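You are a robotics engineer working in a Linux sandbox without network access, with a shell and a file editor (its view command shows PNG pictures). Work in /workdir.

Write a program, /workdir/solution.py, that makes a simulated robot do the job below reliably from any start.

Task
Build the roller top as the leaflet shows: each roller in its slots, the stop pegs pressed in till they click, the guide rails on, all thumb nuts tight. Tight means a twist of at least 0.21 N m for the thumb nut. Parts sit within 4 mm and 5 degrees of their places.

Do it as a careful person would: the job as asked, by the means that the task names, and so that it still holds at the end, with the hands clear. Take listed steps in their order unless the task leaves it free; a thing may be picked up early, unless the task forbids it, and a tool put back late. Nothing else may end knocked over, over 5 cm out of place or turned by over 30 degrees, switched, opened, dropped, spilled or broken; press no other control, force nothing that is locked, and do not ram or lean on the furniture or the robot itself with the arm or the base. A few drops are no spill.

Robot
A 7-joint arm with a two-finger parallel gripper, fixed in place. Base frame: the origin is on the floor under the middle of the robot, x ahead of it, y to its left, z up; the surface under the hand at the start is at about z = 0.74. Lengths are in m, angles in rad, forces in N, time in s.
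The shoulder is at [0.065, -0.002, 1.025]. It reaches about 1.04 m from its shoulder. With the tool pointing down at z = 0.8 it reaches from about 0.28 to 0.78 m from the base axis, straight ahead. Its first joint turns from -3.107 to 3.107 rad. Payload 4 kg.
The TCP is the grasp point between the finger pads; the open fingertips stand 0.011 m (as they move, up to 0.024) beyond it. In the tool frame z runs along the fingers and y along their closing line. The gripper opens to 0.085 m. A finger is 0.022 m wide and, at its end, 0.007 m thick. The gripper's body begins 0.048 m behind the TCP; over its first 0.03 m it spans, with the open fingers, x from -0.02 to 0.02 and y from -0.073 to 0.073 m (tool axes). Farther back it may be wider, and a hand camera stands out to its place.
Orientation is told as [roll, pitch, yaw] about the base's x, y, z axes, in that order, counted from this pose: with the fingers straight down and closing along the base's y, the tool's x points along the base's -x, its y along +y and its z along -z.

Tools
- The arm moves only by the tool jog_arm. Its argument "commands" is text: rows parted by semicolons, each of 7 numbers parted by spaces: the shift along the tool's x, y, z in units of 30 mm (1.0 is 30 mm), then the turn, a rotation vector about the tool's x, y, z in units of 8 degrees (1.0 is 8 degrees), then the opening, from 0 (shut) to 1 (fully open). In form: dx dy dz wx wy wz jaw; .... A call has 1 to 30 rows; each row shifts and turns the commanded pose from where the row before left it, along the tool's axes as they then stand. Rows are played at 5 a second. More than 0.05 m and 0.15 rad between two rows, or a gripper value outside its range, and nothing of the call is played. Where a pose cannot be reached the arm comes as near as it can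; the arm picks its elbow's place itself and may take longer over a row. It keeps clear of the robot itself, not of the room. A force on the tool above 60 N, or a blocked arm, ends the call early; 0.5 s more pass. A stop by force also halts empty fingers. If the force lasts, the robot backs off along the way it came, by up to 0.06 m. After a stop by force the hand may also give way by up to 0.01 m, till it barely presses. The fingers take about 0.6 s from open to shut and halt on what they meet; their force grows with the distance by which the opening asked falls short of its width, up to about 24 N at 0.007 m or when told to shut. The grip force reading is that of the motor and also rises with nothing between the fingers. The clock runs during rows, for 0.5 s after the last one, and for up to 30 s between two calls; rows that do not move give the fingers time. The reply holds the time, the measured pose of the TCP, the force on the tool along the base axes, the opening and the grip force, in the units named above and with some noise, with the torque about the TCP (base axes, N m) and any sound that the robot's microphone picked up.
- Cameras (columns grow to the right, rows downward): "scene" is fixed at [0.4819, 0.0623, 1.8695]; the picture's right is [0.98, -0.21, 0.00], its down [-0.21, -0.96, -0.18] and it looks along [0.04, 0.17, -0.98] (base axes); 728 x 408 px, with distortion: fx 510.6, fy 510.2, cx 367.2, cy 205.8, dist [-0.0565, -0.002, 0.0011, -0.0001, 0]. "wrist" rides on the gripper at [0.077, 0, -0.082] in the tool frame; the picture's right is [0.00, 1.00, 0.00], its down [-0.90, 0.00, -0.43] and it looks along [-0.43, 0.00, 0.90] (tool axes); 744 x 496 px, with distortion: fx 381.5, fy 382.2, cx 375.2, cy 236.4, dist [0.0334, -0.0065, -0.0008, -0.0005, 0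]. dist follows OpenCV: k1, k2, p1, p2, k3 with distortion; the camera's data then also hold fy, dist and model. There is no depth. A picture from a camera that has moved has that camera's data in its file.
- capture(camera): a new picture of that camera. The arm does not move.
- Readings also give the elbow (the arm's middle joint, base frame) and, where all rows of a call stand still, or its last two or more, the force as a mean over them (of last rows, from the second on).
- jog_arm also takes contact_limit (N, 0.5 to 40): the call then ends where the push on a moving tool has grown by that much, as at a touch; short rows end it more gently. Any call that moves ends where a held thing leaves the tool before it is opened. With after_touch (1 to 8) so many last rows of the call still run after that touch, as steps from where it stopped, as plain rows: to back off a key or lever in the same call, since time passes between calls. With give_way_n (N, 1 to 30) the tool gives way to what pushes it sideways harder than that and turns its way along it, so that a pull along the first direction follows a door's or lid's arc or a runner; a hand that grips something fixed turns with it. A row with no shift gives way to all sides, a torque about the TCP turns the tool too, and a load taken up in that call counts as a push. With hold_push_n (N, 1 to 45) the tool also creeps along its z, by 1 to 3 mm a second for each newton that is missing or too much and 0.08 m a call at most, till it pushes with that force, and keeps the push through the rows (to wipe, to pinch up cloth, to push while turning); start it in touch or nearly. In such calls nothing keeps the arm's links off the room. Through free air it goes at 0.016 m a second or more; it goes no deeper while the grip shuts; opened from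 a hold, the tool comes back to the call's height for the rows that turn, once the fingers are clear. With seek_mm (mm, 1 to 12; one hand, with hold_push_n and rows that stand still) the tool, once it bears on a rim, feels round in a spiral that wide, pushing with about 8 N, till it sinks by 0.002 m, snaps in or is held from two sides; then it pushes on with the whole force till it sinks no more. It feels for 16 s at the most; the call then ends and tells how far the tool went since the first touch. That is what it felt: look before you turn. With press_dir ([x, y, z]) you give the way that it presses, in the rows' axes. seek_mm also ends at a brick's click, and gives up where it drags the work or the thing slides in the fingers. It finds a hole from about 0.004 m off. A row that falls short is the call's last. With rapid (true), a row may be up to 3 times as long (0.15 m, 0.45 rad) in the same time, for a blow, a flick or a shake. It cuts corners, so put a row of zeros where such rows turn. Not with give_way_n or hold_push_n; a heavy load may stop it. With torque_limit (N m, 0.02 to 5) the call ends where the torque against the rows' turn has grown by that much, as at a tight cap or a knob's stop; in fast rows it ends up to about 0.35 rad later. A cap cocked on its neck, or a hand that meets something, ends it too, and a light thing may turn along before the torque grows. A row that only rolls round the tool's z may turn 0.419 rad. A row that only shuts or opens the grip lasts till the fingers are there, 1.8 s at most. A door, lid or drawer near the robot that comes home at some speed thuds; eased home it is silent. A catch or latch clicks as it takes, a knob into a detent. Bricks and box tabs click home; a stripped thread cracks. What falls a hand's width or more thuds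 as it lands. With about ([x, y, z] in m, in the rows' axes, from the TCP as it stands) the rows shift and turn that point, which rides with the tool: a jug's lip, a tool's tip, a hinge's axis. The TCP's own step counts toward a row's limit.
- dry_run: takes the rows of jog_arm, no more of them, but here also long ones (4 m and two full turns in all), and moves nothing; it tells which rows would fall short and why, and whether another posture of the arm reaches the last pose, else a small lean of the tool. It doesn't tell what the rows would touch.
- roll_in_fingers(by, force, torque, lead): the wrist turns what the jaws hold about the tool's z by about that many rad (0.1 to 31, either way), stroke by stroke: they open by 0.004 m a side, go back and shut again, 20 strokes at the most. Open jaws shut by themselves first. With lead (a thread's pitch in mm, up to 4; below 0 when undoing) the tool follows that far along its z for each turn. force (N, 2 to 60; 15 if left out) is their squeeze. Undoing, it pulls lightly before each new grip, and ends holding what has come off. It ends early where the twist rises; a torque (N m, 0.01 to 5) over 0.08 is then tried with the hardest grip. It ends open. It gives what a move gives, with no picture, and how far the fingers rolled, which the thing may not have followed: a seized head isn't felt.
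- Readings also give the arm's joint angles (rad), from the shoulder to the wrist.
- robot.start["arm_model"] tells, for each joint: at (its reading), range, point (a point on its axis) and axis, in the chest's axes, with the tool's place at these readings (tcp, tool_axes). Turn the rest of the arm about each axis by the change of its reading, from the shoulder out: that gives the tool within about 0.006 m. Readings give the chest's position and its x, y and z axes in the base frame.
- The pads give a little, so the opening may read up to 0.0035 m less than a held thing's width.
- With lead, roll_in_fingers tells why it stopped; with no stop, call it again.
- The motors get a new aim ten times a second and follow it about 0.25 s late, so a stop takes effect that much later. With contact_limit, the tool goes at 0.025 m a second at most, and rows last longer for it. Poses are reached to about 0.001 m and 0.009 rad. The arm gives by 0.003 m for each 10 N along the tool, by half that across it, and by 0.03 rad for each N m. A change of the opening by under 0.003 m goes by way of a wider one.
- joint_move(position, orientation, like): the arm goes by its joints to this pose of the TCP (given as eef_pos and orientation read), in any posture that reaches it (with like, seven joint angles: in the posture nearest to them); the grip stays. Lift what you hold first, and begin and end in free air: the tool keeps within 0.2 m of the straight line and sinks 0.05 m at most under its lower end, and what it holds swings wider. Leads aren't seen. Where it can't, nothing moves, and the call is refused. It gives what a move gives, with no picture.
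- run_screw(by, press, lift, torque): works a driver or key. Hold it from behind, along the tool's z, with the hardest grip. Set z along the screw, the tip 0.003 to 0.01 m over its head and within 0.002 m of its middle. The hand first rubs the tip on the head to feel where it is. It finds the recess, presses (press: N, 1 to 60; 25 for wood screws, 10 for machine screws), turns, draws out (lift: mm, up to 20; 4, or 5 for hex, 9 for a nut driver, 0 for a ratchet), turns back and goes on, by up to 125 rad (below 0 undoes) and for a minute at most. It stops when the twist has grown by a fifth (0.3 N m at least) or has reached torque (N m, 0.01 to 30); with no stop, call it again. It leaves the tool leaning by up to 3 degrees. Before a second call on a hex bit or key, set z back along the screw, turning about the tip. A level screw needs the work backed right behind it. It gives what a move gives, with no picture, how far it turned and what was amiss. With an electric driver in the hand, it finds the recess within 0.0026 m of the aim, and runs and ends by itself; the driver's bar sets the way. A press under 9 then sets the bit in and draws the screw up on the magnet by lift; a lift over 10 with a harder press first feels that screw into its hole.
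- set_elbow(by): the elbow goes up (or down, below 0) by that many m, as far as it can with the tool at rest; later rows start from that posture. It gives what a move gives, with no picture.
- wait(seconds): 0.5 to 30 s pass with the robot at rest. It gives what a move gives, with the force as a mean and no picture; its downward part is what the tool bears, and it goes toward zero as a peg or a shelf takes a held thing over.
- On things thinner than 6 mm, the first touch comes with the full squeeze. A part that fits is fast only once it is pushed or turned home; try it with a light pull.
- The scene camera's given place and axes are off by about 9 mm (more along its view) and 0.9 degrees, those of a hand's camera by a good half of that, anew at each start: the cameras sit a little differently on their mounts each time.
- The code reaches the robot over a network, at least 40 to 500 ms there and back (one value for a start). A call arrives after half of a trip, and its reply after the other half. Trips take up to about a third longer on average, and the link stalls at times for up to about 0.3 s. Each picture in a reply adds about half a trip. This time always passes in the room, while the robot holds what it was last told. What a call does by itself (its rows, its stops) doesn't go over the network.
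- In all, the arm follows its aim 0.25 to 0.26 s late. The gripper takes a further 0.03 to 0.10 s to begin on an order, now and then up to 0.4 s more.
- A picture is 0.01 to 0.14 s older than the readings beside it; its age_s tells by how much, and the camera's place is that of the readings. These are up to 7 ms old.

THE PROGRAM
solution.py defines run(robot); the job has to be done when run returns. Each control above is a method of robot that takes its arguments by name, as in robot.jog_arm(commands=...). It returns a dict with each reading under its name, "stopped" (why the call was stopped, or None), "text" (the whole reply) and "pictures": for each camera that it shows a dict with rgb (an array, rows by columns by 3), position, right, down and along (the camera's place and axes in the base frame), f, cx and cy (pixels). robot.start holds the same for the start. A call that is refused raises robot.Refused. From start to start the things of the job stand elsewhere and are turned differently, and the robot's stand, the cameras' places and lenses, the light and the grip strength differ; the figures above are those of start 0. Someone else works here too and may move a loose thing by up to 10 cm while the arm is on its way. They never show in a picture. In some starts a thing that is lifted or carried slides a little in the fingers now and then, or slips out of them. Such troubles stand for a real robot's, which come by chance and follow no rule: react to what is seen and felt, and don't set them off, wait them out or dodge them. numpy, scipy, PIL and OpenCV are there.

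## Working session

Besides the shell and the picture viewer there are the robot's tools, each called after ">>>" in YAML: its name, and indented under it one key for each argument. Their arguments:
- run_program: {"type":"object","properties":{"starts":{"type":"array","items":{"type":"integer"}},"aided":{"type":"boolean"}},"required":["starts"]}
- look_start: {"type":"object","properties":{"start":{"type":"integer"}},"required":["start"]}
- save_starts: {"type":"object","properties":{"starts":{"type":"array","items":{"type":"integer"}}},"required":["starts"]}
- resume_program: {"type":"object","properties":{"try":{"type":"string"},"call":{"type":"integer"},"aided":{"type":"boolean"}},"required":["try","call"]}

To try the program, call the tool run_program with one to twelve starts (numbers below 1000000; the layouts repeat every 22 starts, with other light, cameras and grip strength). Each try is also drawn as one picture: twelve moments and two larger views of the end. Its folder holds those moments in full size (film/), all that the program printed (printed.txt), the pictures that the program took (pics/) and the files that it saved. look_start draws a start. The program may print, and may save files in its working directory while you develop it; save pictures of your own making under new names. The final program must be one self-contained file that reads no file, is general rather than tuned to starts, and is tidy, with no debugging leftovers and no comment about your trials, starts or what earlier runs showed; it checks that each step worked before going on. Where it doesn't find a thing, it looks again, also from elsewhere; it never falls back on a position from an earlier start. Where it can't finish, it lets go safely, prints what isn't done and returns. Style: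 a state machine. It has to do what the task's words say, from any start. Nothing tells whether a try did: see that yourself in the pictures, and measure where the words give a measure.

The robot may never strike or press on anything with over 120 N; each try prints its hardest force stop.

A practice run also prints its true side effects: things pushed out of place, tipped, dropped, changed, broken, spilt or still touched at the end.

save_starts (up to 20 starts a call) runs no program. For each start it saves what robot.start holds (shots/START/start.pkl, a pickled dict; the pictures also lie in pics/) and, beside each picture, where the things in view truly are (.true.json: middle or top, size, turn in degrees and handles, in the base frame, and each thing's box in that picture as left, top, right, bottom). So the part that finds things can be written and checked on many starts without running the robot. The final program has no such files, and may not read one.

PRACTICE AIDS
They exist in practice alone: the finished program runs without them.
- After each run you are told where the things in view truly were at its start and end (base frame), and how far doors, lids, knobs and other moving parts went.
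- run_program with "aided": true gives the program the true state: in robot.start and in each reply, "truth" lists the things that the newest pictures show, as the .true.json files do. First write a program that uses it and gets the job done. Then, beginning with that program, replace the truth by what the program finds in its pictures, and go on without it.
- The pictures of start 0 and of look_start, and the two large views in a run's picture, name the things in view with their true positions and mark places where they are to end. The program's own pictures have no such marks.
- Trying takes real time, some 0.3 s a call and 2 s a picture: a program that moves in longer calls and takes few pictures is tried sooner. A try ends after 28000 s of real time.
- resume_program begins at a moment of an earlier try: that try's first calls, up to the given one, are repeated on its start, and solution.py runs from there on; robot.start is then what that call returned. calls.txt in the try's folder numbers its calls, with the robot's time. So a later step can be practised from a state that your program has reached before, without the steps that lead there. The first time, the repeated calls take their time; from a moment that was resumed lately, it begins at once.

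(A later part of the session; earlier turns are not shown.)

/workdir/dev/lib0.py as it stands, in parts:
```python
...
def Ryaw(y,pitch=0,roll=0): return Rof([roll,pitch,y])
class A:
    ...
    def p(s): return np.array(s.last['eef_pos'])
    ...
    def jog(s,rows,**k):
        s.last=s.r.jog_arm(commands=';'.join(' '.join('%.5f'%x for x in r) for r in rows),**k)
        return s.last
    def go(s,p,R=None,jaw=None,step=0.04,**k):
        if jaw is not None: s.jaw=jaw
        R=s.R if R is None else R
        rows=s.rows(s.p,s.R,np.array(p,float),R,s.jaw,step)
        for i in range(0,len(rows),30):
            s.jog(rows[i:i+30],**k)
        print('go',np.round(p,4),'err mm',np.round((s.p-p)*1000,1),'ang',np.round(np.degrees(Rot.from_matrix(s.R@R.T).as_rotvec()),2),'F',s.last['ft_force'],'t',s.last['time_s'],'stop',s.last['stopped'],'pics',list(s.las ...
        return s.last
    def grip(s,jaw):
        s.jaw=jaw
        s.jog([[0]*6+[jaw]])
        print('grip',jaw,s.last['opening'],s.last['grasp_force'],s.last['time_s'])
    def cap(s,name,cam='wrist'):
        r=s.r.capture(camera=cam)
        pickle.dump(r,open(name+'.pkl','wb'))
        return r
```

View /workdir/dev/v/a.png

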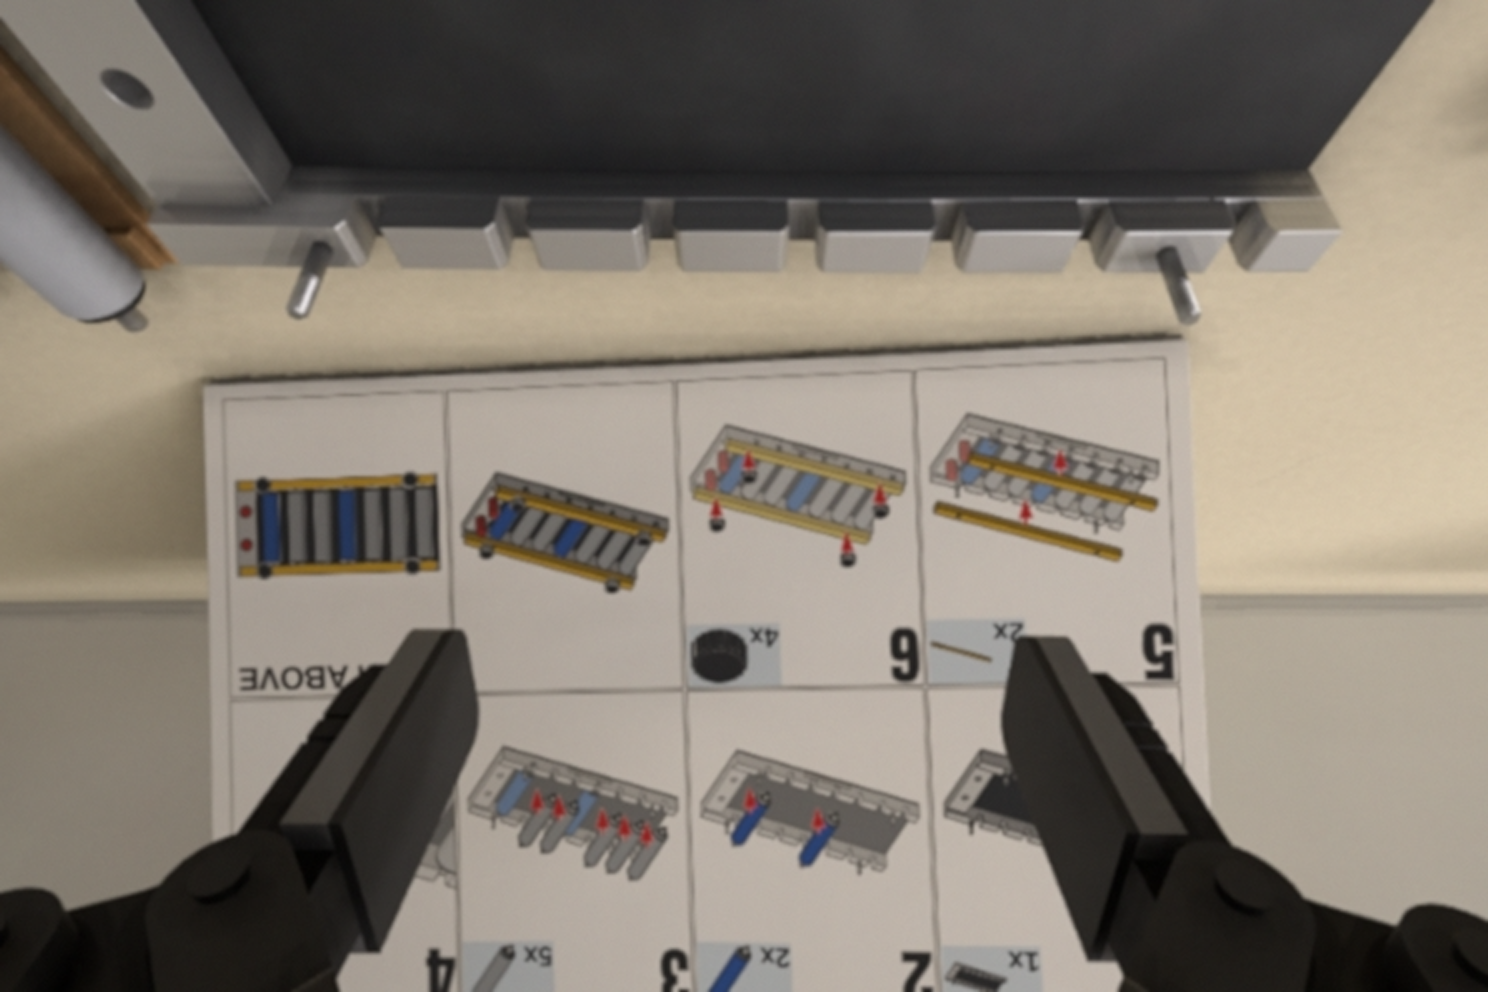

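View /workdir/dev/v/b.png

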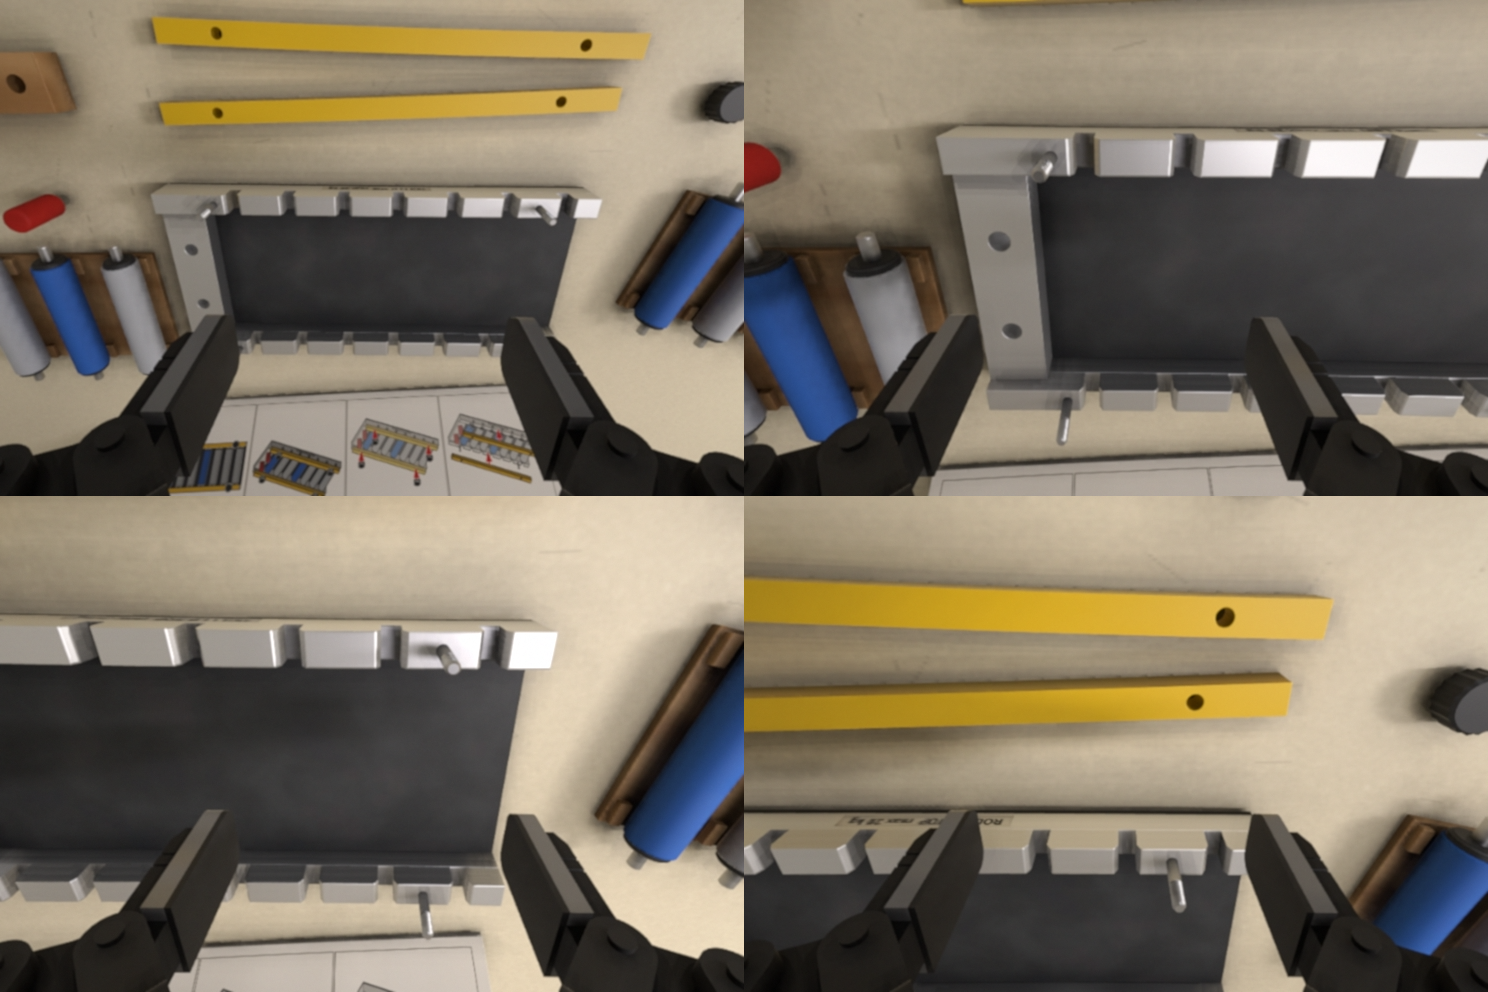

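View /workdir/dev/v/c.png

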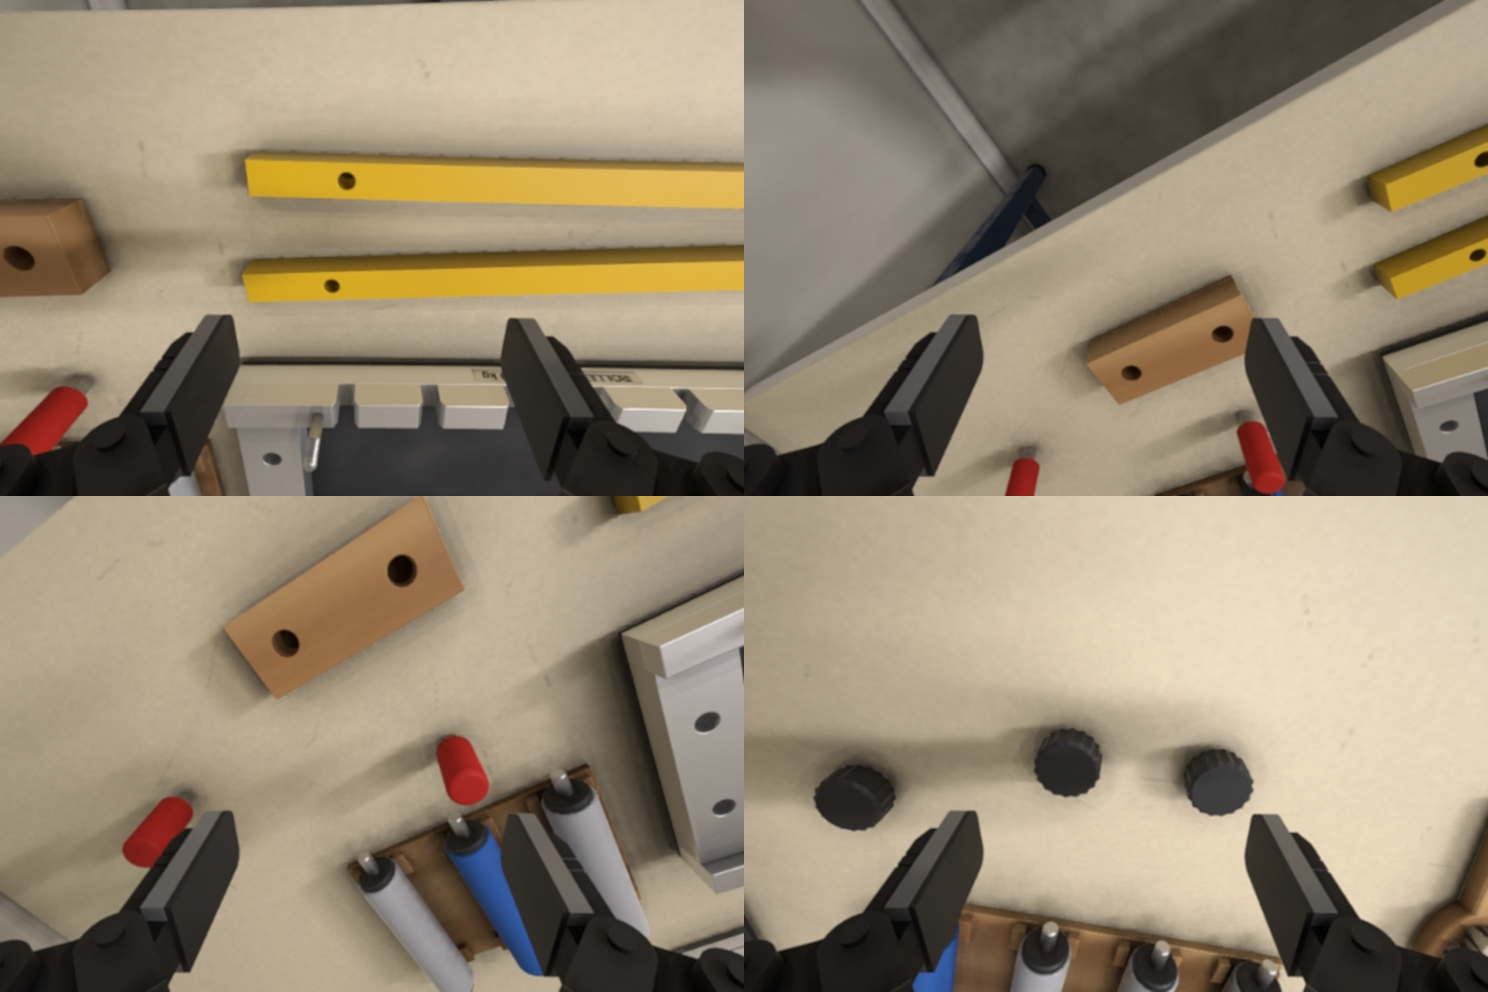

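```bash
cd /workdir; cat > dev/cam0.py <<'EOF'
import numpy as np, cv2, pickle, json
from scipy.spatial.transform import Rotation as Rot
class Cam:
    def __init__(s,p,corr=None):
        s.rgb=p['rgb']; s.C=np.array(p['position'],float)
        R=np.array([p['right'],p['down'],p['along']],float).T
        u,_,vt=np.linalg.svd(R); s.R=u@vt
        if corr is not None:
            s.C=s.C+s.R@corr[:3]; s.R=s.R@Rot.from_rotvec(corr[3:]).as_matrix()
        s.K=np.array([[p['f'],0,p['cx']],[0,p['fy'],p['cy']],[0,0,1]]); s.d=np.array(p['dist'],float)
    def proj(s,P):
        q=(np.asarray(P,float)-s.C)@s.R
        x=q[...,0]/q[...,2];y=q[...,1]/q[...,2];r=x*x+y*y
        k1,k2,p1,p2,k3=s.d
        g=1+k1*r+k2*r*r
        return np.stack([s.K[0,0]*(x*g+2*p1*x*y+p2*(r+2*x*x))+s.K[0,2],s.K[1,1]*(y*g+p1*(r+2*y*y)+2*p2*x*y)+s.K[1,2]],-1)
    def ray(s,uv):
        n=cv2.undistortPoints(np.array(uv,float).reshape(-1,1,2),s.K,s.d).reshape(-1,2)
        return np.c_[n,np.ones(len(n))]@s.R.T
    def hit(s,uv,z):
        d=s.ray(uv); return s.C+d*((z-s.C[2])/d[:,2])[:,None]
    def rect(s,o,ex,ey,xr,yr,res):
        xs=np.arange(xr[0],xr[1],res);ys=np.arange(yr[1],yr[0],-res)
        P=o+xs[None,:,None]*ex+ys[:,None,None]*ey
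        uv=s.proj(P).astype(np.float32)
        return cv2.remap(s.rgb,uv[...,0],uv[...,1],cv2.INTER_CUBIC)
def load(f):
    r=pickle.load(open(f,'rb')); return list(r['pictures'].values())[0]
EOF
cat > dev/ba0.py <<'EOF'
import sys; sys.path.insert(0,'dev')
from cam0 import *
from scipy.optimize import least_squares
P=[load(f'runs/003_start7/c{i}.pkl') for i in range(9)]
obs={'r1a':{0:(216,33),5:(346,181)},'r1b':{0:(586,45),4:(481,121)},'r2a':{0:(217,113),5:(332,286),6:(733,255)},'r2b':{0:(561,101),4:(451,206)},
'h1':{0:(191,249),2:(255,241),5:(272,459),6:(704,426),7:(707,225)},'h2':{0:(203,303),1:(63,44),2:(267,331),7:(724,311)},
'b1':{0:(15,83),5:(18,258),6:(478,334),7:(401,74)},'b2':{6:(387,373),7:(285,146)}}
def refine(im,uv):
    g=im.astype(float).sum(2); u,v=uv; r=17
    x0=max(0,u-r);y0=max(0,v-r)
    w=g[y0:v+r+1,x0:u+r+1]
    w8=cv2.resize(w,None,fx=4,fy=4,interpolation=cv2.INTER_CUBIC)
    c=w8[(v-y0)*4,(u-x0)*4]; bg=np.median(w)
    m=(w8<(c+bg)/2+0.15*(bg-c)).astype(np.uint8)
    n,l,st,ce=cv2.connectedComponentsWithStats(m)
    k=l[(v-y0)*4,(u-x0)*4]
    e=cv2.fitEllipse(max(cv2.findContours((l==k).astype(np.uint8),0,1)[0],key=len))
    return np.array([x0+(e[0][0]+.5)/4-.5,y0+(e[0][1]+.5)/4-.5])
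for k in obs:
    for i in obs[k]:
        q=refine(P[i]['rgb'],obs[k][i])
        if np.linalg.norm(q-obs[k][i])<3: obs[k][i]=q
        else: print('skip',k,i)
keys=list(obs)
X0=np.array([Cam(P[list(obs[k])[0]]).hit(list(obs[k].values())[0],0.756)[0] for k in keys])
def res(x):
    cs=[Cam(p,x[:6]) for p in P]; X=x[6:].reshape(-1,3)
    r=[cs[i].proj(X[j])-uv for j,k in enumerate(keys) for i,uv in obs[k].items()]
    return np.r_[np.ravel(r),x[:3]/0.01,x[3:6]/0.02,(X[:4,2]-0.756)/0.0003]
s=least_squares(res,np.r_[np.zeros(6),X0.ravel()],x_scale=0.001)
np.set_printoptions(precision=4,suppress=True)
print(s.x[:6]);X=s.x[6:].reshape(-1,3);print(dict(zip(keys,X)));print(np.round(s.fun,1))
print(np.linalg.norm(X[0]-X[1]),np.linalg.norm(X[2]-X[3]),np.linalg.norm(X[4]-X[5]))
y=np.radians(-47);ex=np.array([np.cos(y),np.sin(y),0]);ey=np.array([-np.sin(y),np.cos(y),0])
print([(X[i]-[0.481,0.283,0])@np.array([ex,ey]).T for i in (4,5)])
np.save('dev/corr7.npy',s.x[:6])
ims=[]
for i in (0,2,3):
    im=Cam(P[i],s.x[:6]).rect(np.array([0.481,0.283,0.770]),ex,ey,(-.19,.19),(-.1,.1),0.00025)[:,:,::-1].copy()
    for x in range(-180,190,20):
        cv2.line(im,(int((x+190)*4),0),(int((x+190)*4),800),(0,255,0),1); cv2.putText(im,str(x),(int((x+190)*4),400),0,.4,(0,255,255))
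    for x in range(-80,100,20):
        cv2.line(im,(0,int((100-x)*4)),(1520,int((100-x)*4)),(0,255,0),1)
    ims.append(im)
cv2.imwrite('dev/v/a.png',np.vstack([ims[0],np.hstack([ims[2][:,:760],ims[1][:,760:]])]))
EOF
python3 dev/ba0.py
```

```text
[ 0.0028 -0.0045 -0.0056 -0.0038 -0.0032 -0.0118]
{'r1a': array([0.4148, 0.071 , 0.756 ]), 'r1b': array([0.2439, 0.2611, 0.756 ]), 'r2a': array([0.4589, 0.1007, 0.7561]), 'r2b': array([0.2766, 0.2798, 0.756 ]), 'h1': array([0.5659, 0.1493, 0.7659]), 'h2': array([0.6069, 0.1877, 0.7658]), 'b1': array([ 0.5384, -0.01  ,  0.7622]), 'b2': array([ 0.5808, -0.0518,  0.7621])}
[-0.2  0.3  0.1 -0.2  0.3 -0.3 -0.2  0.2  0.   0.4  0.1  0.  -0.2 -0.4
  0.2 -0.3 -0.1  0.2  0.2  0.6 -0.2 -0.6  0.2  0.1 -0.6  0.1  0.4  0.1
  0.4  0.6  0.  -0.3 -0.1 -0.5  0.1  0.5 -0.2  0.4 -0.1 -0.  -0.6 -0.2
  0.6 -0.1  0.2 -0.1 -0.1  0.1  0.3 -0.4 -0.6 -0.2 -0.2 -0.6  0.  -0.1
  0.2 -0.1]
0.2556447336656738 0.2556226974084757 0.05614270991954318
[array([ 0.1557, -0.0291]), array([0.1556, 0.0271])]
```

View /workdir/dev/v/a.png

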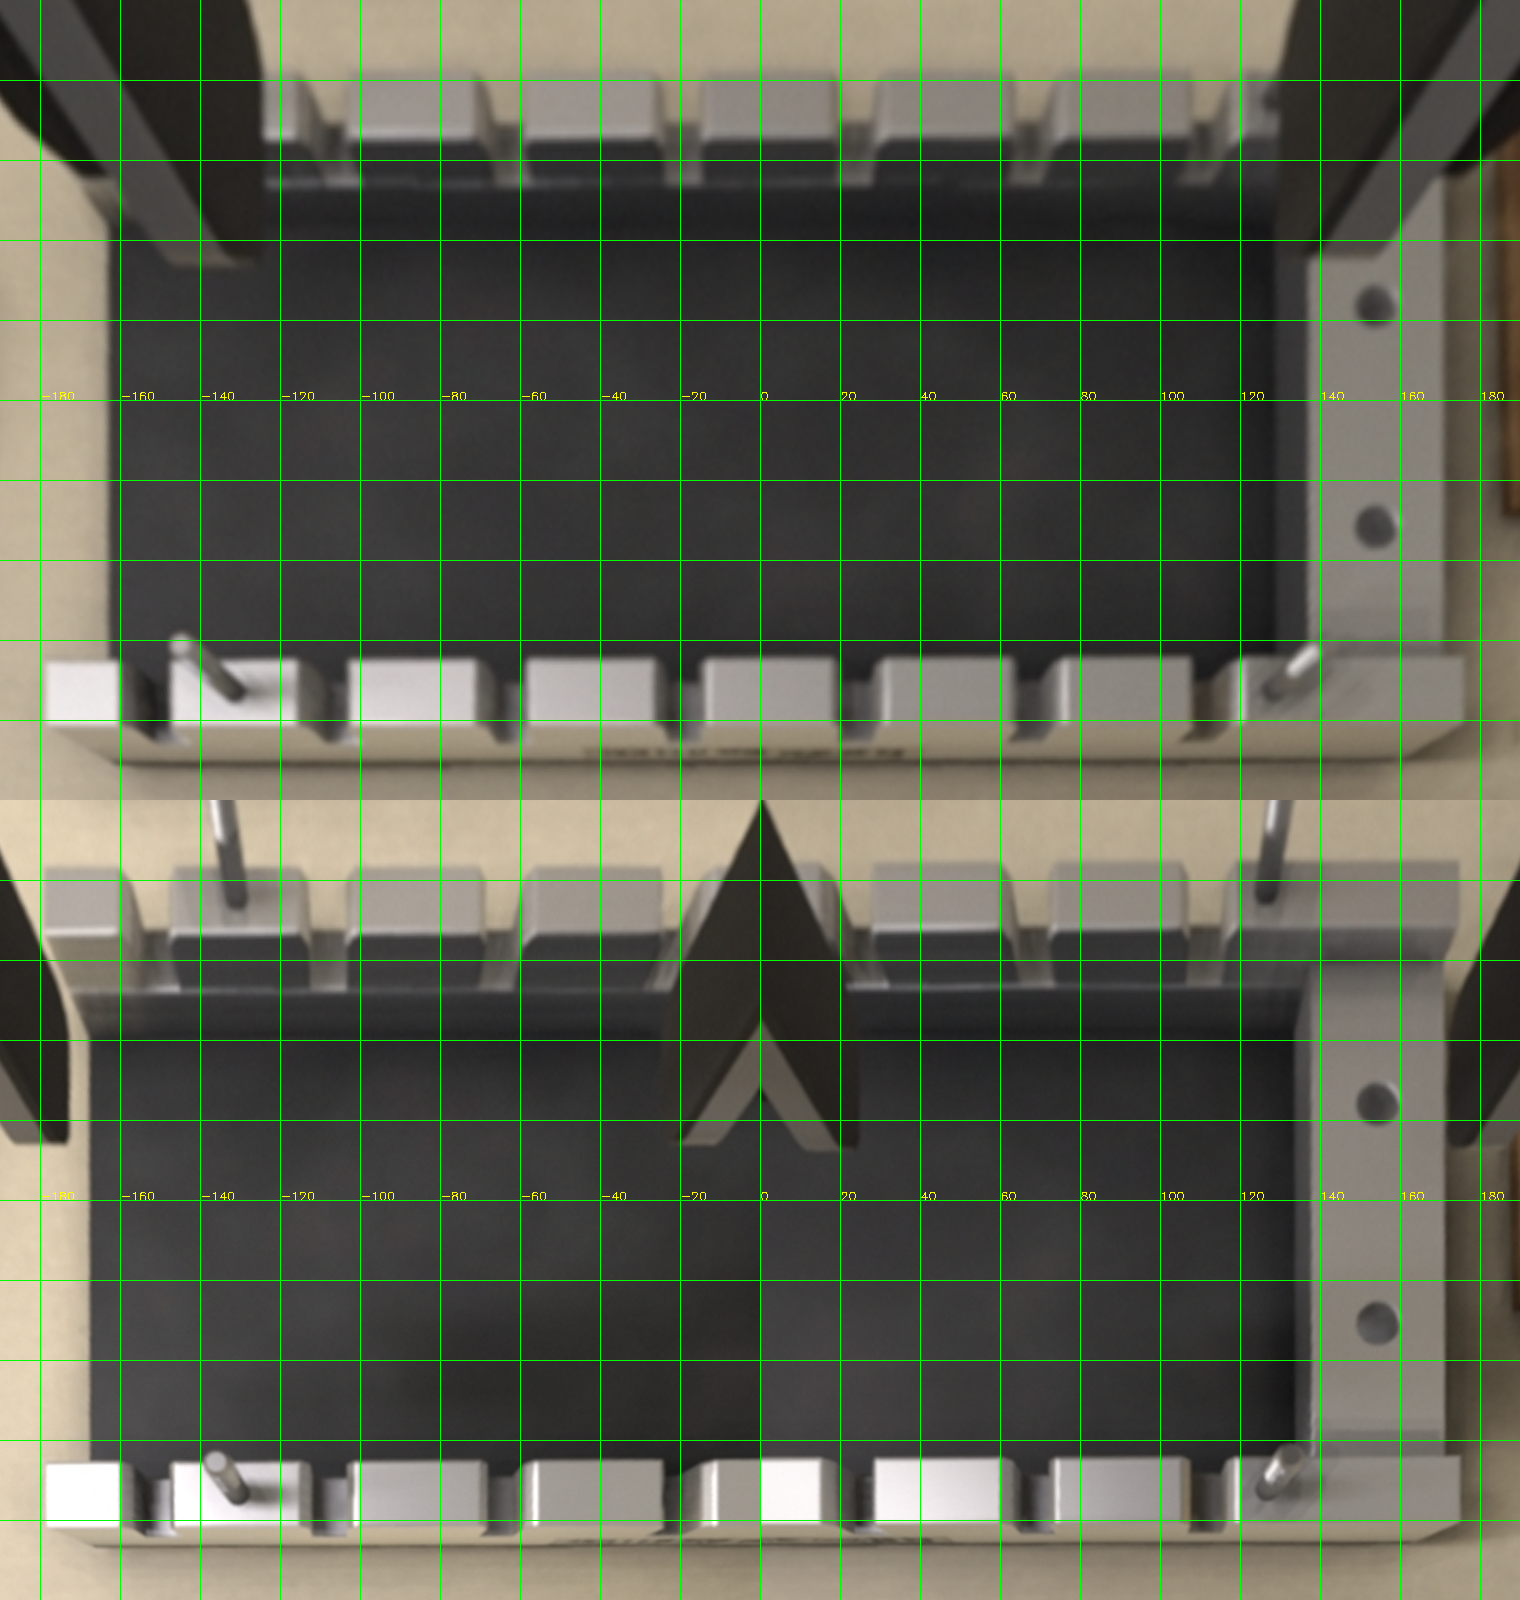

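```bash
cd /workdir; cat > dev/truth.py <<'EOF'
import json,numpy as np
def things(s):
    T=[]
    for ss in (s,s+22):
        for c in ('scene','wrist'):
            try: W=json.load(open(f'/workdir/shots/{ss}/pics/000_{c}.true.json'))['things']
            except FileNotFoundError: continue
            for w in W:
                if not any(t['centre']==w['centre'] for t in T): T.append(w)
    return T
EOF
python3 -c "
import sys; sys.path.insert(0,'dev')
from truth import *
import pickle
for s in range(22):
    T=things(s)
    d=pickle.load(open(f'shots/{s}/start.pkl','rb'))
    b=np.array(d['arm_model']['point'][0][:2])
    f=[t for t in T if t['name']=='roller frame'][0]
    a=np.radians(f['yaw']); R=np.array([[np.cos(a),-np.sin(a)],[np.sin(a),np.cos(a)]])
    r=lambda p:int(1000*np.linalg.norm(np.array(p[:2])-b))
    L=lambda x,y:r(R@[x,y]+f['centre'][:2])
    print(s,len(T),b,'studs',[L(x,y) for x in(-.128,.128) for y in(-.0725,.0725)],'holes',[L(.155,y) for y in(-.028,.028)],'slot',L(.11,0),'railc',L(0,.0725),'rollers',sorted(r(t['centre']) for t in T if 'r roller' in t['name'] or 'n roller' in t['name'] or 'e roller' in t['name'])[-3:],'pegs',[r(t['centre']) for t in T if 'peg' in t['name']],'nuts',min([r(t['centre']) for t in T if 'nut' in t['name']]),max([r(t['centre']) for t in T if 'nut' in t['name']]))
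"
```

```text
0 16 [0.06 0.  ] studs [550, 692, 659, 781] holes [711, 757] slot 710 railc 727 rollers [768, 815, 863] pegs [406, 720] nuts 428 632
1 17 [0.06 0.  ] studs [529, 673, 559, 697] holes [610, 663] slot 622 railc 673 rollers [695, 703, 724] pegs [442, 533, 787] nuts 447 570
2 16 [0.06 0.  ] studs [451, 596, 546, 670] holes [598, 645] slot 598 railc 621 rollers [696, 734, 774] pegs [707, 701] nuts 374 445
3 16 [0.06 0.  ] studs [484, 629, 546, 678] holes [598, 648] slot 604 railc 641 rollers [724, 757, 794] pegs [423, 597] nuts 441 499
4 16 [0.06 0.  ] studs [535, 676, 530, 672] holes [580, 634] slot 598 railc 662 rollers [682, 699, 711] pegs [433, 770] nuts 464 738
5 16 [0.06 0.  ] studs [472, 617, 544, 674] holes [596, 645] slot 600 railc 633 rollers [735, 754, 778] pegs [736, 629] nuts 309 471
6 16 [0.06 0.  ] studs [503, 646, 603, 727] holes [655, 702] slot 655 railc 676 rollers [686, 730, 777] pegs [607, 461] nuts 375 699
7 16 [0.06 0.  ] studs [431, 575, 476, 610] holes [528, 578] slot 535 railc 578 rollers [641, 661, 697] pegs [645, 561] nuts 263 486
8 16 [0.06 0.  ] studs [506, 651, 589, 717] holes [641, 690] slot 644 railc 673 rollers [737, 791, 845] pegs [663, 706] nuts 498 619
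9 16 [0.06 0.  ] studs [538, 683, 584, 719] holes [635, 687] slot 645 railc 690 rollers [745, 750, 785] pegs [514, 636] nuts 405 597
10 16 [0.06 0.  ] studs [530, 675, 591, 724] holes [643, 693] slot 650 railc 688 rollers [742, 757, 777] pegs [670, 456] nuts 496 597
11 16 [0.06 0.  ] studs [467, 612, 528, 659] holes [580, 629] slot 585 railc 623 rollers [708, 759, 811] pegs [518, 691] nuts 285 455
12 16 [0.06 0.  ] studs [506, 651, 559, 693] holes [611, 661] slot 618 railc 660 rollers [716, 722, 730] pegs [472, 461] nuts 456 578
13 16 [0.06 0.  ] studs [570, 715, 614, 750] holes [665, 717] slot 676 railc 722 rollers [722, 743, 768] pegs [489, 546] nuts 478 844
14 16 [0.06 0.  ] studs [434, 579, 495, 626] holes [547, 597] slot 553 railc 589 rollers [613, 636, 660] pegs [791, 573] nuts 344 737
15 16 [0.06 0.  ] studs [532, 676, 621, 748] holes [673, 721] slot 675 railc 701 rollers [740, 756, 777] pegs [488, 391] nuts 355 645
16 17 [0.06 0.  ] studs [529, 674, 586, 720] holes [638, 689] slot 645 railc 685 rollers [699, 734, 772] pegs [876, 733] nuts 430 487
17 16 [0.06 0.  ] studs [508, 652, 590, 718] holes [642, 691] slot 645 railc 674 rollers [722, 770, 819] pegs [397, 682] nuts 411 631
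18 16 [0.06 0.  ] studs [495, 640, 584, 710] holes [636, 684] slot 637 railc 664 rollers [713, 746, 782] pegs [676, 644] nuts 376 496
19 16 [0.06 0.  ] studs [680, 538, 681, 539] holes [643, 589] slot 606 railc 523 rollers [657, 662, 673] pegs [450, 410] nuts 374 565
20 16 [0.06 0.  ] studs [534, 677, 554, 694] holes [605, 658] slot 619 railc 674 rollers [691, 711, 720] pegs [833] nuts 397 548
21 16 [0.06 0.  ] studs [531, 676, 601, 733] holes [653, 703] slot 659 railc 693 rollers [739, 775, 813] pegs [461, 635] nuts 402 514
```

>>> look_start:
  start: 19

```text
time_s: 0.0
eef_pos: [0.108, 0.4279, 1.0213]
orientation: [0.0, 0.0, 0.0]
ft_force: [0.5, 0.8, -0.5]
wrist_torque: [0.0, 0.01, 0.03]
opening: 0.0849
grasp_force: 0.1
joint angles: [1.461, 0.316, 0.005, 1.559, -0.002, 1.267, 1.688]
elbow: [0.0798, 0.1271, 1.4262]
chest position: [0.0001, 0.0, 1.0248]
chest axes: [[1.0, 0.0, 0.0], [0.0, 1.0, 0.0], [0.0, 0.0, 1.0]]
pictures: runs/004_start19/pics/000_scene.png, runs/004_start19/pics/000_wrist.png
```

View /workdir/runs/004_start19/pics/000_wrist.png

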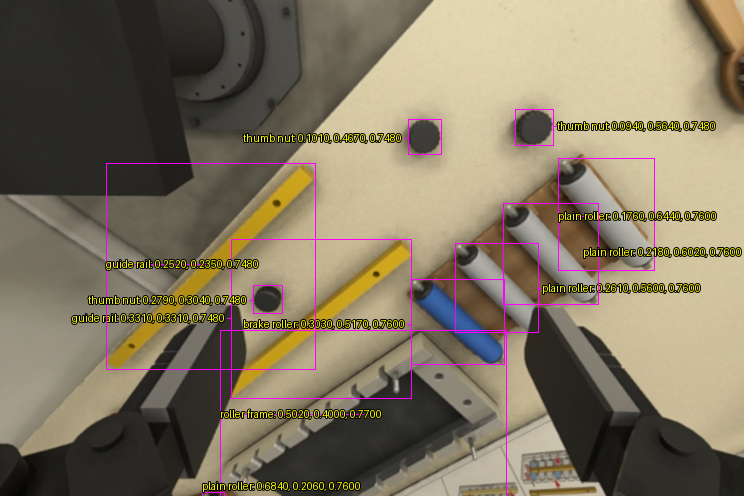

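>>> save_starts:
  starts: [40,41,42,43,44,45,60,67,82,89,104,111]

```text
shots/40: start.pkl, pics/000_scene.true.json, pics/000_wrist.true.json
shots/41: start.pkl, pics/000_scene.true.json, pics/000_wrist.true.json
shots/42: start.pkl, pics/000_scene.true.json, pics/000_wrist.true.json
shots/43: start.pkl, pics/000_scene.true.json, pics/000_wrist.true.json
shots/44: start.pkl, pics/000_scene.true.json, pics/000_wrist.true.json
shots/45: start.pkl, pics/000_scene.true.json, pics/000_wrist.true.json
shots/60: start.pkl, pics/000_scene.true.json, pics/000_wrist.true.json
shots/67: start.pkl, pics/000_scene.true.json, pics/000_wrist.true.json
shots/82: start.pkl, pics/000_scene.true.json, pics/000_wrist.true.json
shots/89: start.pkl, pics/000_scene.true.json, pics/000_wrist.true.json
shots/104: start.pkl, pics/000_scene.true.json, pics/000_wrist.true.json
shots/111: start.pkl, pics/000_scene.true.json, pics/000_wrist.true.json
```

```bash
cd /workdir; cat dev/lib0.py > solution.py; cat >> solution.py <<'EOF'
def run(robot):
    a=A(robot)
    c=np.array([.4805,.282,.77]); y=np.radians(-46.9)
    ex=np.array([np.cos(y),np.sin(y),0]); ey=np.array([-np.sin(y),np.cos(y),0]); ez=np.array([0,0,1.])
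    def show(t,r): print(t,r['time_s'],r['eef_pos'],r['orientation'],r['ft_force'],r['wrist_torque'],r['opening'],r['joint angles'])
    a.go(c-0.05*ey+0.15*ez,Ryaw(y)); show('a',a.last)
    r=a.go(c-0.02*ey+0.12*ez,Ryaw(y-np.pi/2)); show('a',r); print('target',c-0.02*ey+0.12*ez,y-np.pi/2)
    for i in range(3): show('wait',robot.wait(seconds=0.5))
    for i in range(3): show('zero',a.jog([[0]*6+[1]]))
    for i in range(5): show('x.3',a.jog([[0.01,0,0,0,0,0,1]]))
    for i in range(5): show('y.3',a.jog([[0,0.01,0,0,0,0,1]]))
    for i in range(4): show('rz.002',a.jog([[0,0,0,0,0,0.0143,1]]))
    for i in range(3): show('z10',a.jog([[0,0,1/3,0,0,0,1],[0]*6+[1],[0]*6+[1]]))
    print(a.last['text'])
    k=0
    for (dx,dy,dz,yaw,pit) in [(0,-.02,.15,-90,0),(.1,-.02,.08,-90,0),(-.1,-.02,.08,-90,0),(-.06,0,.08,-180,0),(-.1,-.05,.07,-135,0.2),(.0,-.13,.06,-90,.3),(.08,0,.08,0,0),(.16,0,.06,0,0),(.14,-.07,.07,-30,0.)]:
        p=c+dx*ex+dy*ey+dz*ez;R=Ryaw(y+np.radians(yaw),pit)
        a.go(p,R); show('  ',a.last); a.last=robot.wait(seconds=0.7); print('   settled',np.round((a.p-p)*1e3,1),np.round(Rot.from_matrix(a.R@R.T).as_rotvec(),4)); a.cap('d%d'%k); k+=1
    for j in (0.8,.6,.45,.33,.2,0):
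        a.grip(j); a.last=robot.wait(seconds=0.5); print(a.last['opening']); a.cap('d%d'%k); k+=1
    a.go(a.p+.1*ez)
    a.cap('s0','scene')
EOF
```

```text
(no output)
```

>>> run_program:
  starts: [7]
  aided: true

```text
start 7: the program ran to its end; ended at 76 s after 72 calls; force stops 0; side effects: none; picture: runs/006_start7/film.png
truly, at the start (base frame, m): roller frame middle [0.481, 0.283, 0.77], turned -47.0 degrees; plain roller middle [0.194, 0.627, 0.76], turned -60.0 degrees; plain roller middle [0.254, 0.523, 0.76], turned -60.0 degrees; plain roller middle [0.67, 0.152, 0.76], turned -46.0 degrees; brake roller middle [0.284, 0.471, 0.76], turned -60.0 degrees; plain roller middle [0.754, 0.066, 0.76], turned -46.0 degrees; plain roller middle [0.224, 0.575, 0.76], turned -60.0 degrees; brake roller middle [0.712, 0.109, 0.76], turned -46.0 degrees; guide rail middle [0.332, 0.166, 0.748], turned 132.0 degrees; guide rail middle [0.37, 0.19, 0.748], turned -45.0 degrees; thumb nut middle [0.074, 0.486, 0.748], turned -78.0 degrees; thumb nut middle [0.193, 0.373, 0.748], turned 87.0 degrees; thumb nut middle [0.112, 0.431, 0.748], turned 47.0 degrees; thumb nut middle [0.197, 0.225, 0.748], turned -26.0 degrees; stop peg middle [0.698, -0.101, 0.765], turned -20.0 degrees; stop peg middle [0.62, 0.043, 0.765], turned 45.0 degrees
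truly, at the end (base frame, m): roller frame middle [0.481, 0.283, 0.77], turned -47.0 degrees; plain roller middle [0.194, 0.627, 0.76], turned -60.0 degrees; plain roller middle [0.254, 0.523, 0.76], turned -60.0 degrees; plain roller middle [0.67, 0.152, 0.76], turned -46.0 degrees; brake roller middle [0.284, 0.471, 0.76], turned -60.0 degrees; plain roller middle [0.754, 0.066, 0.76], turned -46.0 degrees; plain roller middle [0.224, 0.575, 0.76], turned -60.0 degrees; brake roller middle [0.712, 0.109, 0.76], turned -46.0 degrees; guide rail middle [0.332, 0.166, 0.748], turned 132.0 degrees; guide rail middle [0.37, 0.19, 0.748], turned -45.0 degrees; thumb nut middle [0.074, 0.486, 0.748], turned -78.0 degrees; thumb nut middle [0.193, 0.373, 0.748], turned 87.0 degrees; thumb nut middle [0.112, 0.431, 0.748], turned 47.0 degrees; thumb nut middle [0.197, 0.225, 0.748], turned -26.0 degrees; stop peg middle [0.698, -0.101, 0.765], turned -20.0 degrees; stop peg middle [0.62, 0.043, 0.765], turned 45.0 degrees
 [-0.13 -0.28 -0.15] F [0.5, 1.5, 0.0] t 35.1 stop None pics []
   35.1 [0.3971, 0.342, 0.8486] [0.005, 0.002, -2.392] [0.5, 1.5, 0.0] [0.02, 0.0, 0.04] 0.0851 [0.963, 0.627, 0.262, 1.684, -0.195, 0.855, 0.131]
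   settled [-0.4  0.5 -1.6] [-0.0015 -0.0014  0.0004]
go [0.4395 0.3258 0.85  ] err mm [1.1 1.7 0.9] ang [-0.08  0.08 -0.29] F [-0.1, -0.3, 0.4] t 39.9 stop None pics []
   39.9 [0.4406, 0.3275, 0.8509] [0.002, 0.0, 2.318] [-0.1, -0.3, 0.4] [0.01, 0.01, -0.02] 0.0851 [1.124, 0.735, 0.691, 1.609, -0.534, 0.997, -1.086]
   settled [1.  1.4 0.7] [-0.0014  0.0015 -0.002 ]
go [0.3757 0.3209 0.84  ] err mm [-0.3 -0.5 -0.4] ang [ 0.22 -0.06  0.36] F [0.3, 0.3, 0.5] t 43.4 stop None pics []
   43.4 [0.3754, 0.3204, 0.8396] [-0.004, 0.201, 3.114] [0.3, 0.3, 0.5] [0.02, 0.02, 0.06] 0.0851 [1.297, 0.572, 0.565, 1.953, -0.272, 0.569, -0.634]
   settled [-0.3 -0.5 -0.4] [ 0.0039 -0.0011  0.0004]
go [0.3856 0.1932 0.83  ] err mm [-0.5  1.1 -0.2] ang [-0.4  -0.14  0.19] F [0.0, -0.3, 0.4] t 46.9 stop None pics []
   46.9 [0.3851, 0.1943, 0.8298] [0.007, 0.297, -2.384] [0.0, -0.3, 0.4] [0.05, -0.05, 0.0] 0.0851 [0.365, 0.403, -0.14, 2.321, -0.129, 0.134, 0.398]
   settled [-0.3  1.5 -0.4] [-0.0069  0.0004 -0.0001]
go [0.5352 0.2236 0.85  ] err mm [-0.9 -1.9  0.3] ang [ 0.24 -0.09 -0.03] F [0.1, 0.1, -0.6] t 51.7 stop None pics []
   51.7 [0.5343, 0.2217, 0.8503] [0.004, 0.002, -0.819] [0.1, 0.1, -0.6] [-0.06, 0.05, 0.0] 0.0851 [0.155, 0.757, -0.478, 1.497, 0.387, 0.979, 1.583]
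   settled [-1.  -2.1  1.4] [ 0.0035 -0.0008 -0.0034]
go [0.5898 0.1652 0.83  ] err mm [ 2.4  0.8 -2.8] ang [0.29 0.11 0.26] F [-0.2, 0.4, -0.7] t 54.6 stop None pics []
   54.6 [0.5922, 0.166, 0.8272] [0.002, 0.005, -0.814] [-0.2, 0.4, -0.7] [-0.04, -0.01, 0.0] 0.0851 [0.047, 0.857, -0.469, 1.377, 0.412, 1.005, 1.731]
   settled [ 2.3  0.8 -1.9] [ 0.0028 -0.0001  0.0046]
go [0.525  0.1319 0.84  ] err mm [-2.3 -1.9  0.9] ang [-0.2  -0.16 -0.39] F [0.0, 1.5, -0.1] t 57.7 stop None pics []
   57.7 [0.5227, 0.13, 0.8409] [0.002, -0.004, -1.349] [0.0, 1.5, -0.1] [0.01, -0.04, 0.02] 0.0851 [0.051, 0.67, -0.349, 1.672, 0.291, 0.852, 1.269]
   settled [-1.7 -1.4  0.1] [-0.0053  0.0008 -0.0018]
grip 0.8 0.0682 0.0 60.5
0.0682
grip 0.6 0.0511 0.0 63.0
0.0511
grip 0.45 0.0383 0.0 65.5
0.0383
grip 0.33 0.0278 0.1 68.0
0.0278
grip 0.2 0.0169 0.0 70.6
0.0169
grip 0 0.0001 28.9 73.1
0.0001
go [0.5233 0.1305 0.9402] err mm [-0.5  1.6  2.5] ang [ 0.14 -0.09  0.  ] F [0.3, 0.2, -0.1] t 75.8 stop None pics []
```

```bash
cd /workdir; cat runs/005*/printed.txt
```

```text
cat: 'runs/005*/printed.txt': No such file or directory
```

```bash
cd /workdir; ls runs; head -48 runs/006*/printed.txt | cut -c1-190
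```

```text
003_start7
004_start19
006_start7
go [0.444  0.2478 0.92  ] err mm [ 0.1 -0.8  0.4] ang [-0.25 -0.07 -0.08] F [0.4, 0.2, -0.6] t 2.0 stop None pics []
a 2.0 [0.4441, 0.247, 0.9204] [-0.002, -0.004, -0.82] [0.4, 0.2, -0.6] [-0.08, 0.02, 0.01] 0.0851 [0.494, 0.478, -0.112, 1.662, 0.065, 1.005, 1.693]
go [0.4659 0.2683 0.89  ] err mm [ 0.   0.4 -0.4] ang [ 0.29  0.27 -0.09] F [0.3, 0.9, 0.5] t 5.1 stop None pics []
a 5.1 [0.4659, 0.2687, 0.8896] [-0.007, 0.0, -2.391] [0.3, 0.9, 0.5] [0.0, 0.0, -0.03] 0.0851 [0.754, 0.581, 0.276, 1.607, -0.188, 0.981, 0.333]
target [0.46589675 0.26833452 0.89      ] -2.3893557459802373
wait 6.2 [0.4658, 0.2689, 0.8894] [-0.007, 0.0, -2.388] [-0.1, -0.1, 0.2] [-0.01, 0.01, 0.0] 0.0851 [0.754, 0.581, 0.274, 1.609, -0.187, 0.979, 0.335]
wait 7.4 [0.4658, 0.2689, 0.8894] [-0.007, 0.0, -2.388] [-0.2, 0.0, -0.3] [-0.01, 0.01, -0.03] 0.0851 [0.754, 0.581, 0.274, 1.609, -0.187, 0.981, 0.335]
wait 8.6 [0.4658, 0.2689, 0.8894] [-0.007, 0.0, -2.388] [0.1, 0.4, 0.1] [0.0, -0.06, -0.02] 0.0851 [0.754, 0.581, 0.274, 1.609, -0.187, 0.981, 0.335]
zero 9.5 [0.4658, 0.2689, 0.8894] [-0.007, 0.0, -2.388] [-0.1, -0.7, -0.3] [0.0, -0.01, 0.01] 0.0851 [0.754, 0.581, 0.274, 1.609, -0.187, 0.979, 0.335]
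zero 10.4 [0.4658, 0.2689, 0.8894] [-0.007, 0.0, -2.388] [0.0, 0.1, 1.1] [0.0, -0.01, 0.0] 0.0851 [0.754, 0.581, 0.274, 1.609, -0.187, 0.981, 0.335]
zero 11.2 [0.4658, 0.2689, 0.8894] [-0.007, 0.0, -2.388] [0.2, 0.2, -0.3] [0.01, 0.0, -0.01] 0.0851 [0.754, 0.581, 0.274, 1.609, -0.187, 0.981, 0.335]
x.3 12.1 [0.4658, 0.2689, 0.8894] [-0.007, 0.0, -2.388] [0.2, -0.3, -0.6] [0.02, 0.0, 0.02] 0.0851 [0.754, 0.581, 0.274, 1.609, -0.187, 0.981, 0.335]
x.3 13.0 [0.4658, 0.2689, 0.8894] [-0.007, 0.0, -2.388] [-1.0, -0.5, -0.1] [-0.02, 0.01, 0.02] 0.0851 [0.754, 0.581, 0.274, 1.609, -0.187, 0.981, 0.335]
x.3 13.9 [0.4661, 0.2697, 0.8895] [-0.007, 0.0, -2.388] [-0.4, -0.3, -0.5] [-0.03, 0.01, -0.02] 0.0851 [0.756, 0.583, 0.274, 1.606, -0.187, 0.981, 0.333]
x.3 14.8 [0.4661, 0.2696, 0.8895] [-0.007, 0.0, -2.388] [-0.1, -0.1, -0.5] [0.01, 0.01, 0.0] 0.0851 [0.754, 0.583, 0.274, 1.606, -0.187, 0.981, 0.333]
x.3 15.7 [0.4662, 0.2696, 0.8895] [-0.007, 0.0, -2.388] [-0.7, 0.2, -0.3] [-0.03, 0.01, 0.0] 0.0851 [0.754, 0.583, 0.274, 1.606, -0.187, 0.981, 0.333]
y.3 16.5 [0.4663, 0.27, 0.8905] [-0.007, 0.0, -2.388] [0.3, -0.4, -0.5] [0.02, 0.04, -0.01] 0.0851 [0.756, 0.581, 0.274, 1.604, -0.187, 0.984, 0.333]
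y.3 17.4 [0.4675, 0.2694, 0.8894] [-0.007, -0.002, -2.388] [0.6, 1.0, -0.3] [0.01, -0.01, 0.04] 0.0851 [0.752, 0.583, 0.272, 1.602, -0.188, 0.983, 0.335]
y.3 18.3 [0.4674, 0.2695, 0.8895] [-0.007, 0.0, -2.388] [0.1, -0.6, -0.4] [0.0, 0.02, 0.03] 0.0851 [0.752, 0.583, 0.274, 1.604, -0.187, 0.983, 0.335]
y.3 19.2 [0.4674, 0.2695, 0.8895] [-0.007, 0.0, -2.388] [0.0, 0.5, 0.3] [0.04, -0.03, 0.01] 0.0851 [0.752, 0.583, 0.274, 1.604, -0.187, 0.983, 0.335]
y.3 20.0 [0.4683, 0.269, 0.8896] [-0.007, 0.0, -2.388] [-0.4, -0.7, 0.2] [0.01, 0.0, -0.03] 0.0851 [0.75, 0.585, 0.272, 1.6, -0.188, 0.984, 0.337]
rz.002 20.9 [0.4683, 0.2691, 0.8896] [-0.007, 0.0, -2.388] [-0.8, -0.8, 0.6] [-0.02, 0.02, 0.04] 0.0851 [0.75, 0.585, 0.272, 1.6, -0.188, 0.984, 0.337]
rz.002 21.8 [0.4683, 0.2691, 0.8896] [-0.007, 0.0, -2.388] [0.3, -0.4, 0.0] [0.01, 0.03, 0.02] 0.0851 [0.75, 0.585, 0.272, 1.6, -0.188, 0.984, 0.337]
rz.002 22.7 [0.4683, 0.2691, 0.8896] [-0.007, 0.0, -2.388] [0.1, -0.5, -0.3] [0.0, -0.06, -0.02] 0.0851 [0.75, 0.585, 0.272, 1.6, -0.187, 0.984, 0.337]
rz.002 23.5 [0.4682, 0.2691, 0.8897] [-0.007, 0.0, -2.396] [0.8, -0.2, -0.5] [0.01, 0.03, 0.0] 0.0851 [0.752, 0.585, 0.276, 1.6, -0.188, 0.984, 0.33]
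z10 24.8 [0.4674, 0.2696, 0.8798] [-0.007, -0.002, -2.396] [-0.5, 0.6, -0.3] [0.0, 0.0, 0.03] 0.0851 [0.75, 0.597, 0.271, 1.614, -0.194, 0.958, 0.332]
z10 26.1 [0.468, 0.27, 0.8699] [-0.007, 0.0, -2.396] [-0.3, 0.4, -0.1] [-0.01, -0.02, 0.0] 0.0851 [0.747, 0.613, 0.265, 1.625, -0.197, 0.934, 0.335]
z10 27.4 [0.4669, 0.2694, 0.8592] [-0.007, -0.002, -2.396] [-0.9, 0.5, -0.1] [0.0, -0.02, -0.05] 0.0851 [0.744, 0.627, 0.26, 1.641, -0.201, 0.904, 0.339]
time_s: 27.4
eef_pos: [0.4669, 0.2694, 0.8592]
orientation: [-0.007, -0.002, -2.396]
ft_force: [-0.9, 0.5, -0.1]
mean force: [0.12, 0.11, -0.1]
wrist_torque: [0.0, -0.02, -0.05]
opening: 0.0851
grasp_force: 0.0
joint angles: [0.744, 0.627, 0.26, 1.641, -0.201, 0.904, 0.339]
elbow: [0.2453, 0.1628, 1.364]
joints allow a turn about the tool's z of: [4.189, -3.84]
chest position: [0.0002, 0.0, 1.0249]
chest axes: [[1.0, 0.0, 0.0], [0.0, 1.0, 0.0], [0.0, 0.0, 1.0]]
go [0.4659 0.2683 0.92  ] err mm [-0.6 -0.4  1.5] ang [ 0.12 -0.13  0.02] F [0.7, 0.6, 0.0] t 28.5 stop None pics []
   28.5 [0.4653, 0.2679, 0.9215] [0.0, 0.003, -2.389] [0.7, 0.6, 0.0] [0.01, 0.01, -0.03] 0.0851 [0.757, 0.532, 0.272, 1.573, -0.159, 1.054, 0.311]
   settled [-0.7 -0.2  0.8] [ 0.0014 -0.0015  0.0014]
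go [0.5342 0.1953 0.85  ] err mm [ 1.4 -1.4 -0.3] ang [0.17 0.16 0.08] F [-1.0, 0.1, -0.2] t 31.6 stop None pics []
   31.6 [0.5356, 0.1939, 0.8497] [-0.004, 0.0, -2.388] [-1.0, 0.1, -0.2] [-0.01, 0.03, 0.01] 0.0851 [0.548, 0.688, 0.271, 1.555, -0.216, 0.929, 0.548]
   settled [ 1.2 -1.7  0.5] [ 0.0014 -0.0015  0.0014]
go [0.3976 0.3414 0.85  ] err mm [-0.5  0.6 -1.4] ang [-0.13 -0.28 -0.15] F [0.5, 1.5, 0.0] t 35.1 stop None pics []
```

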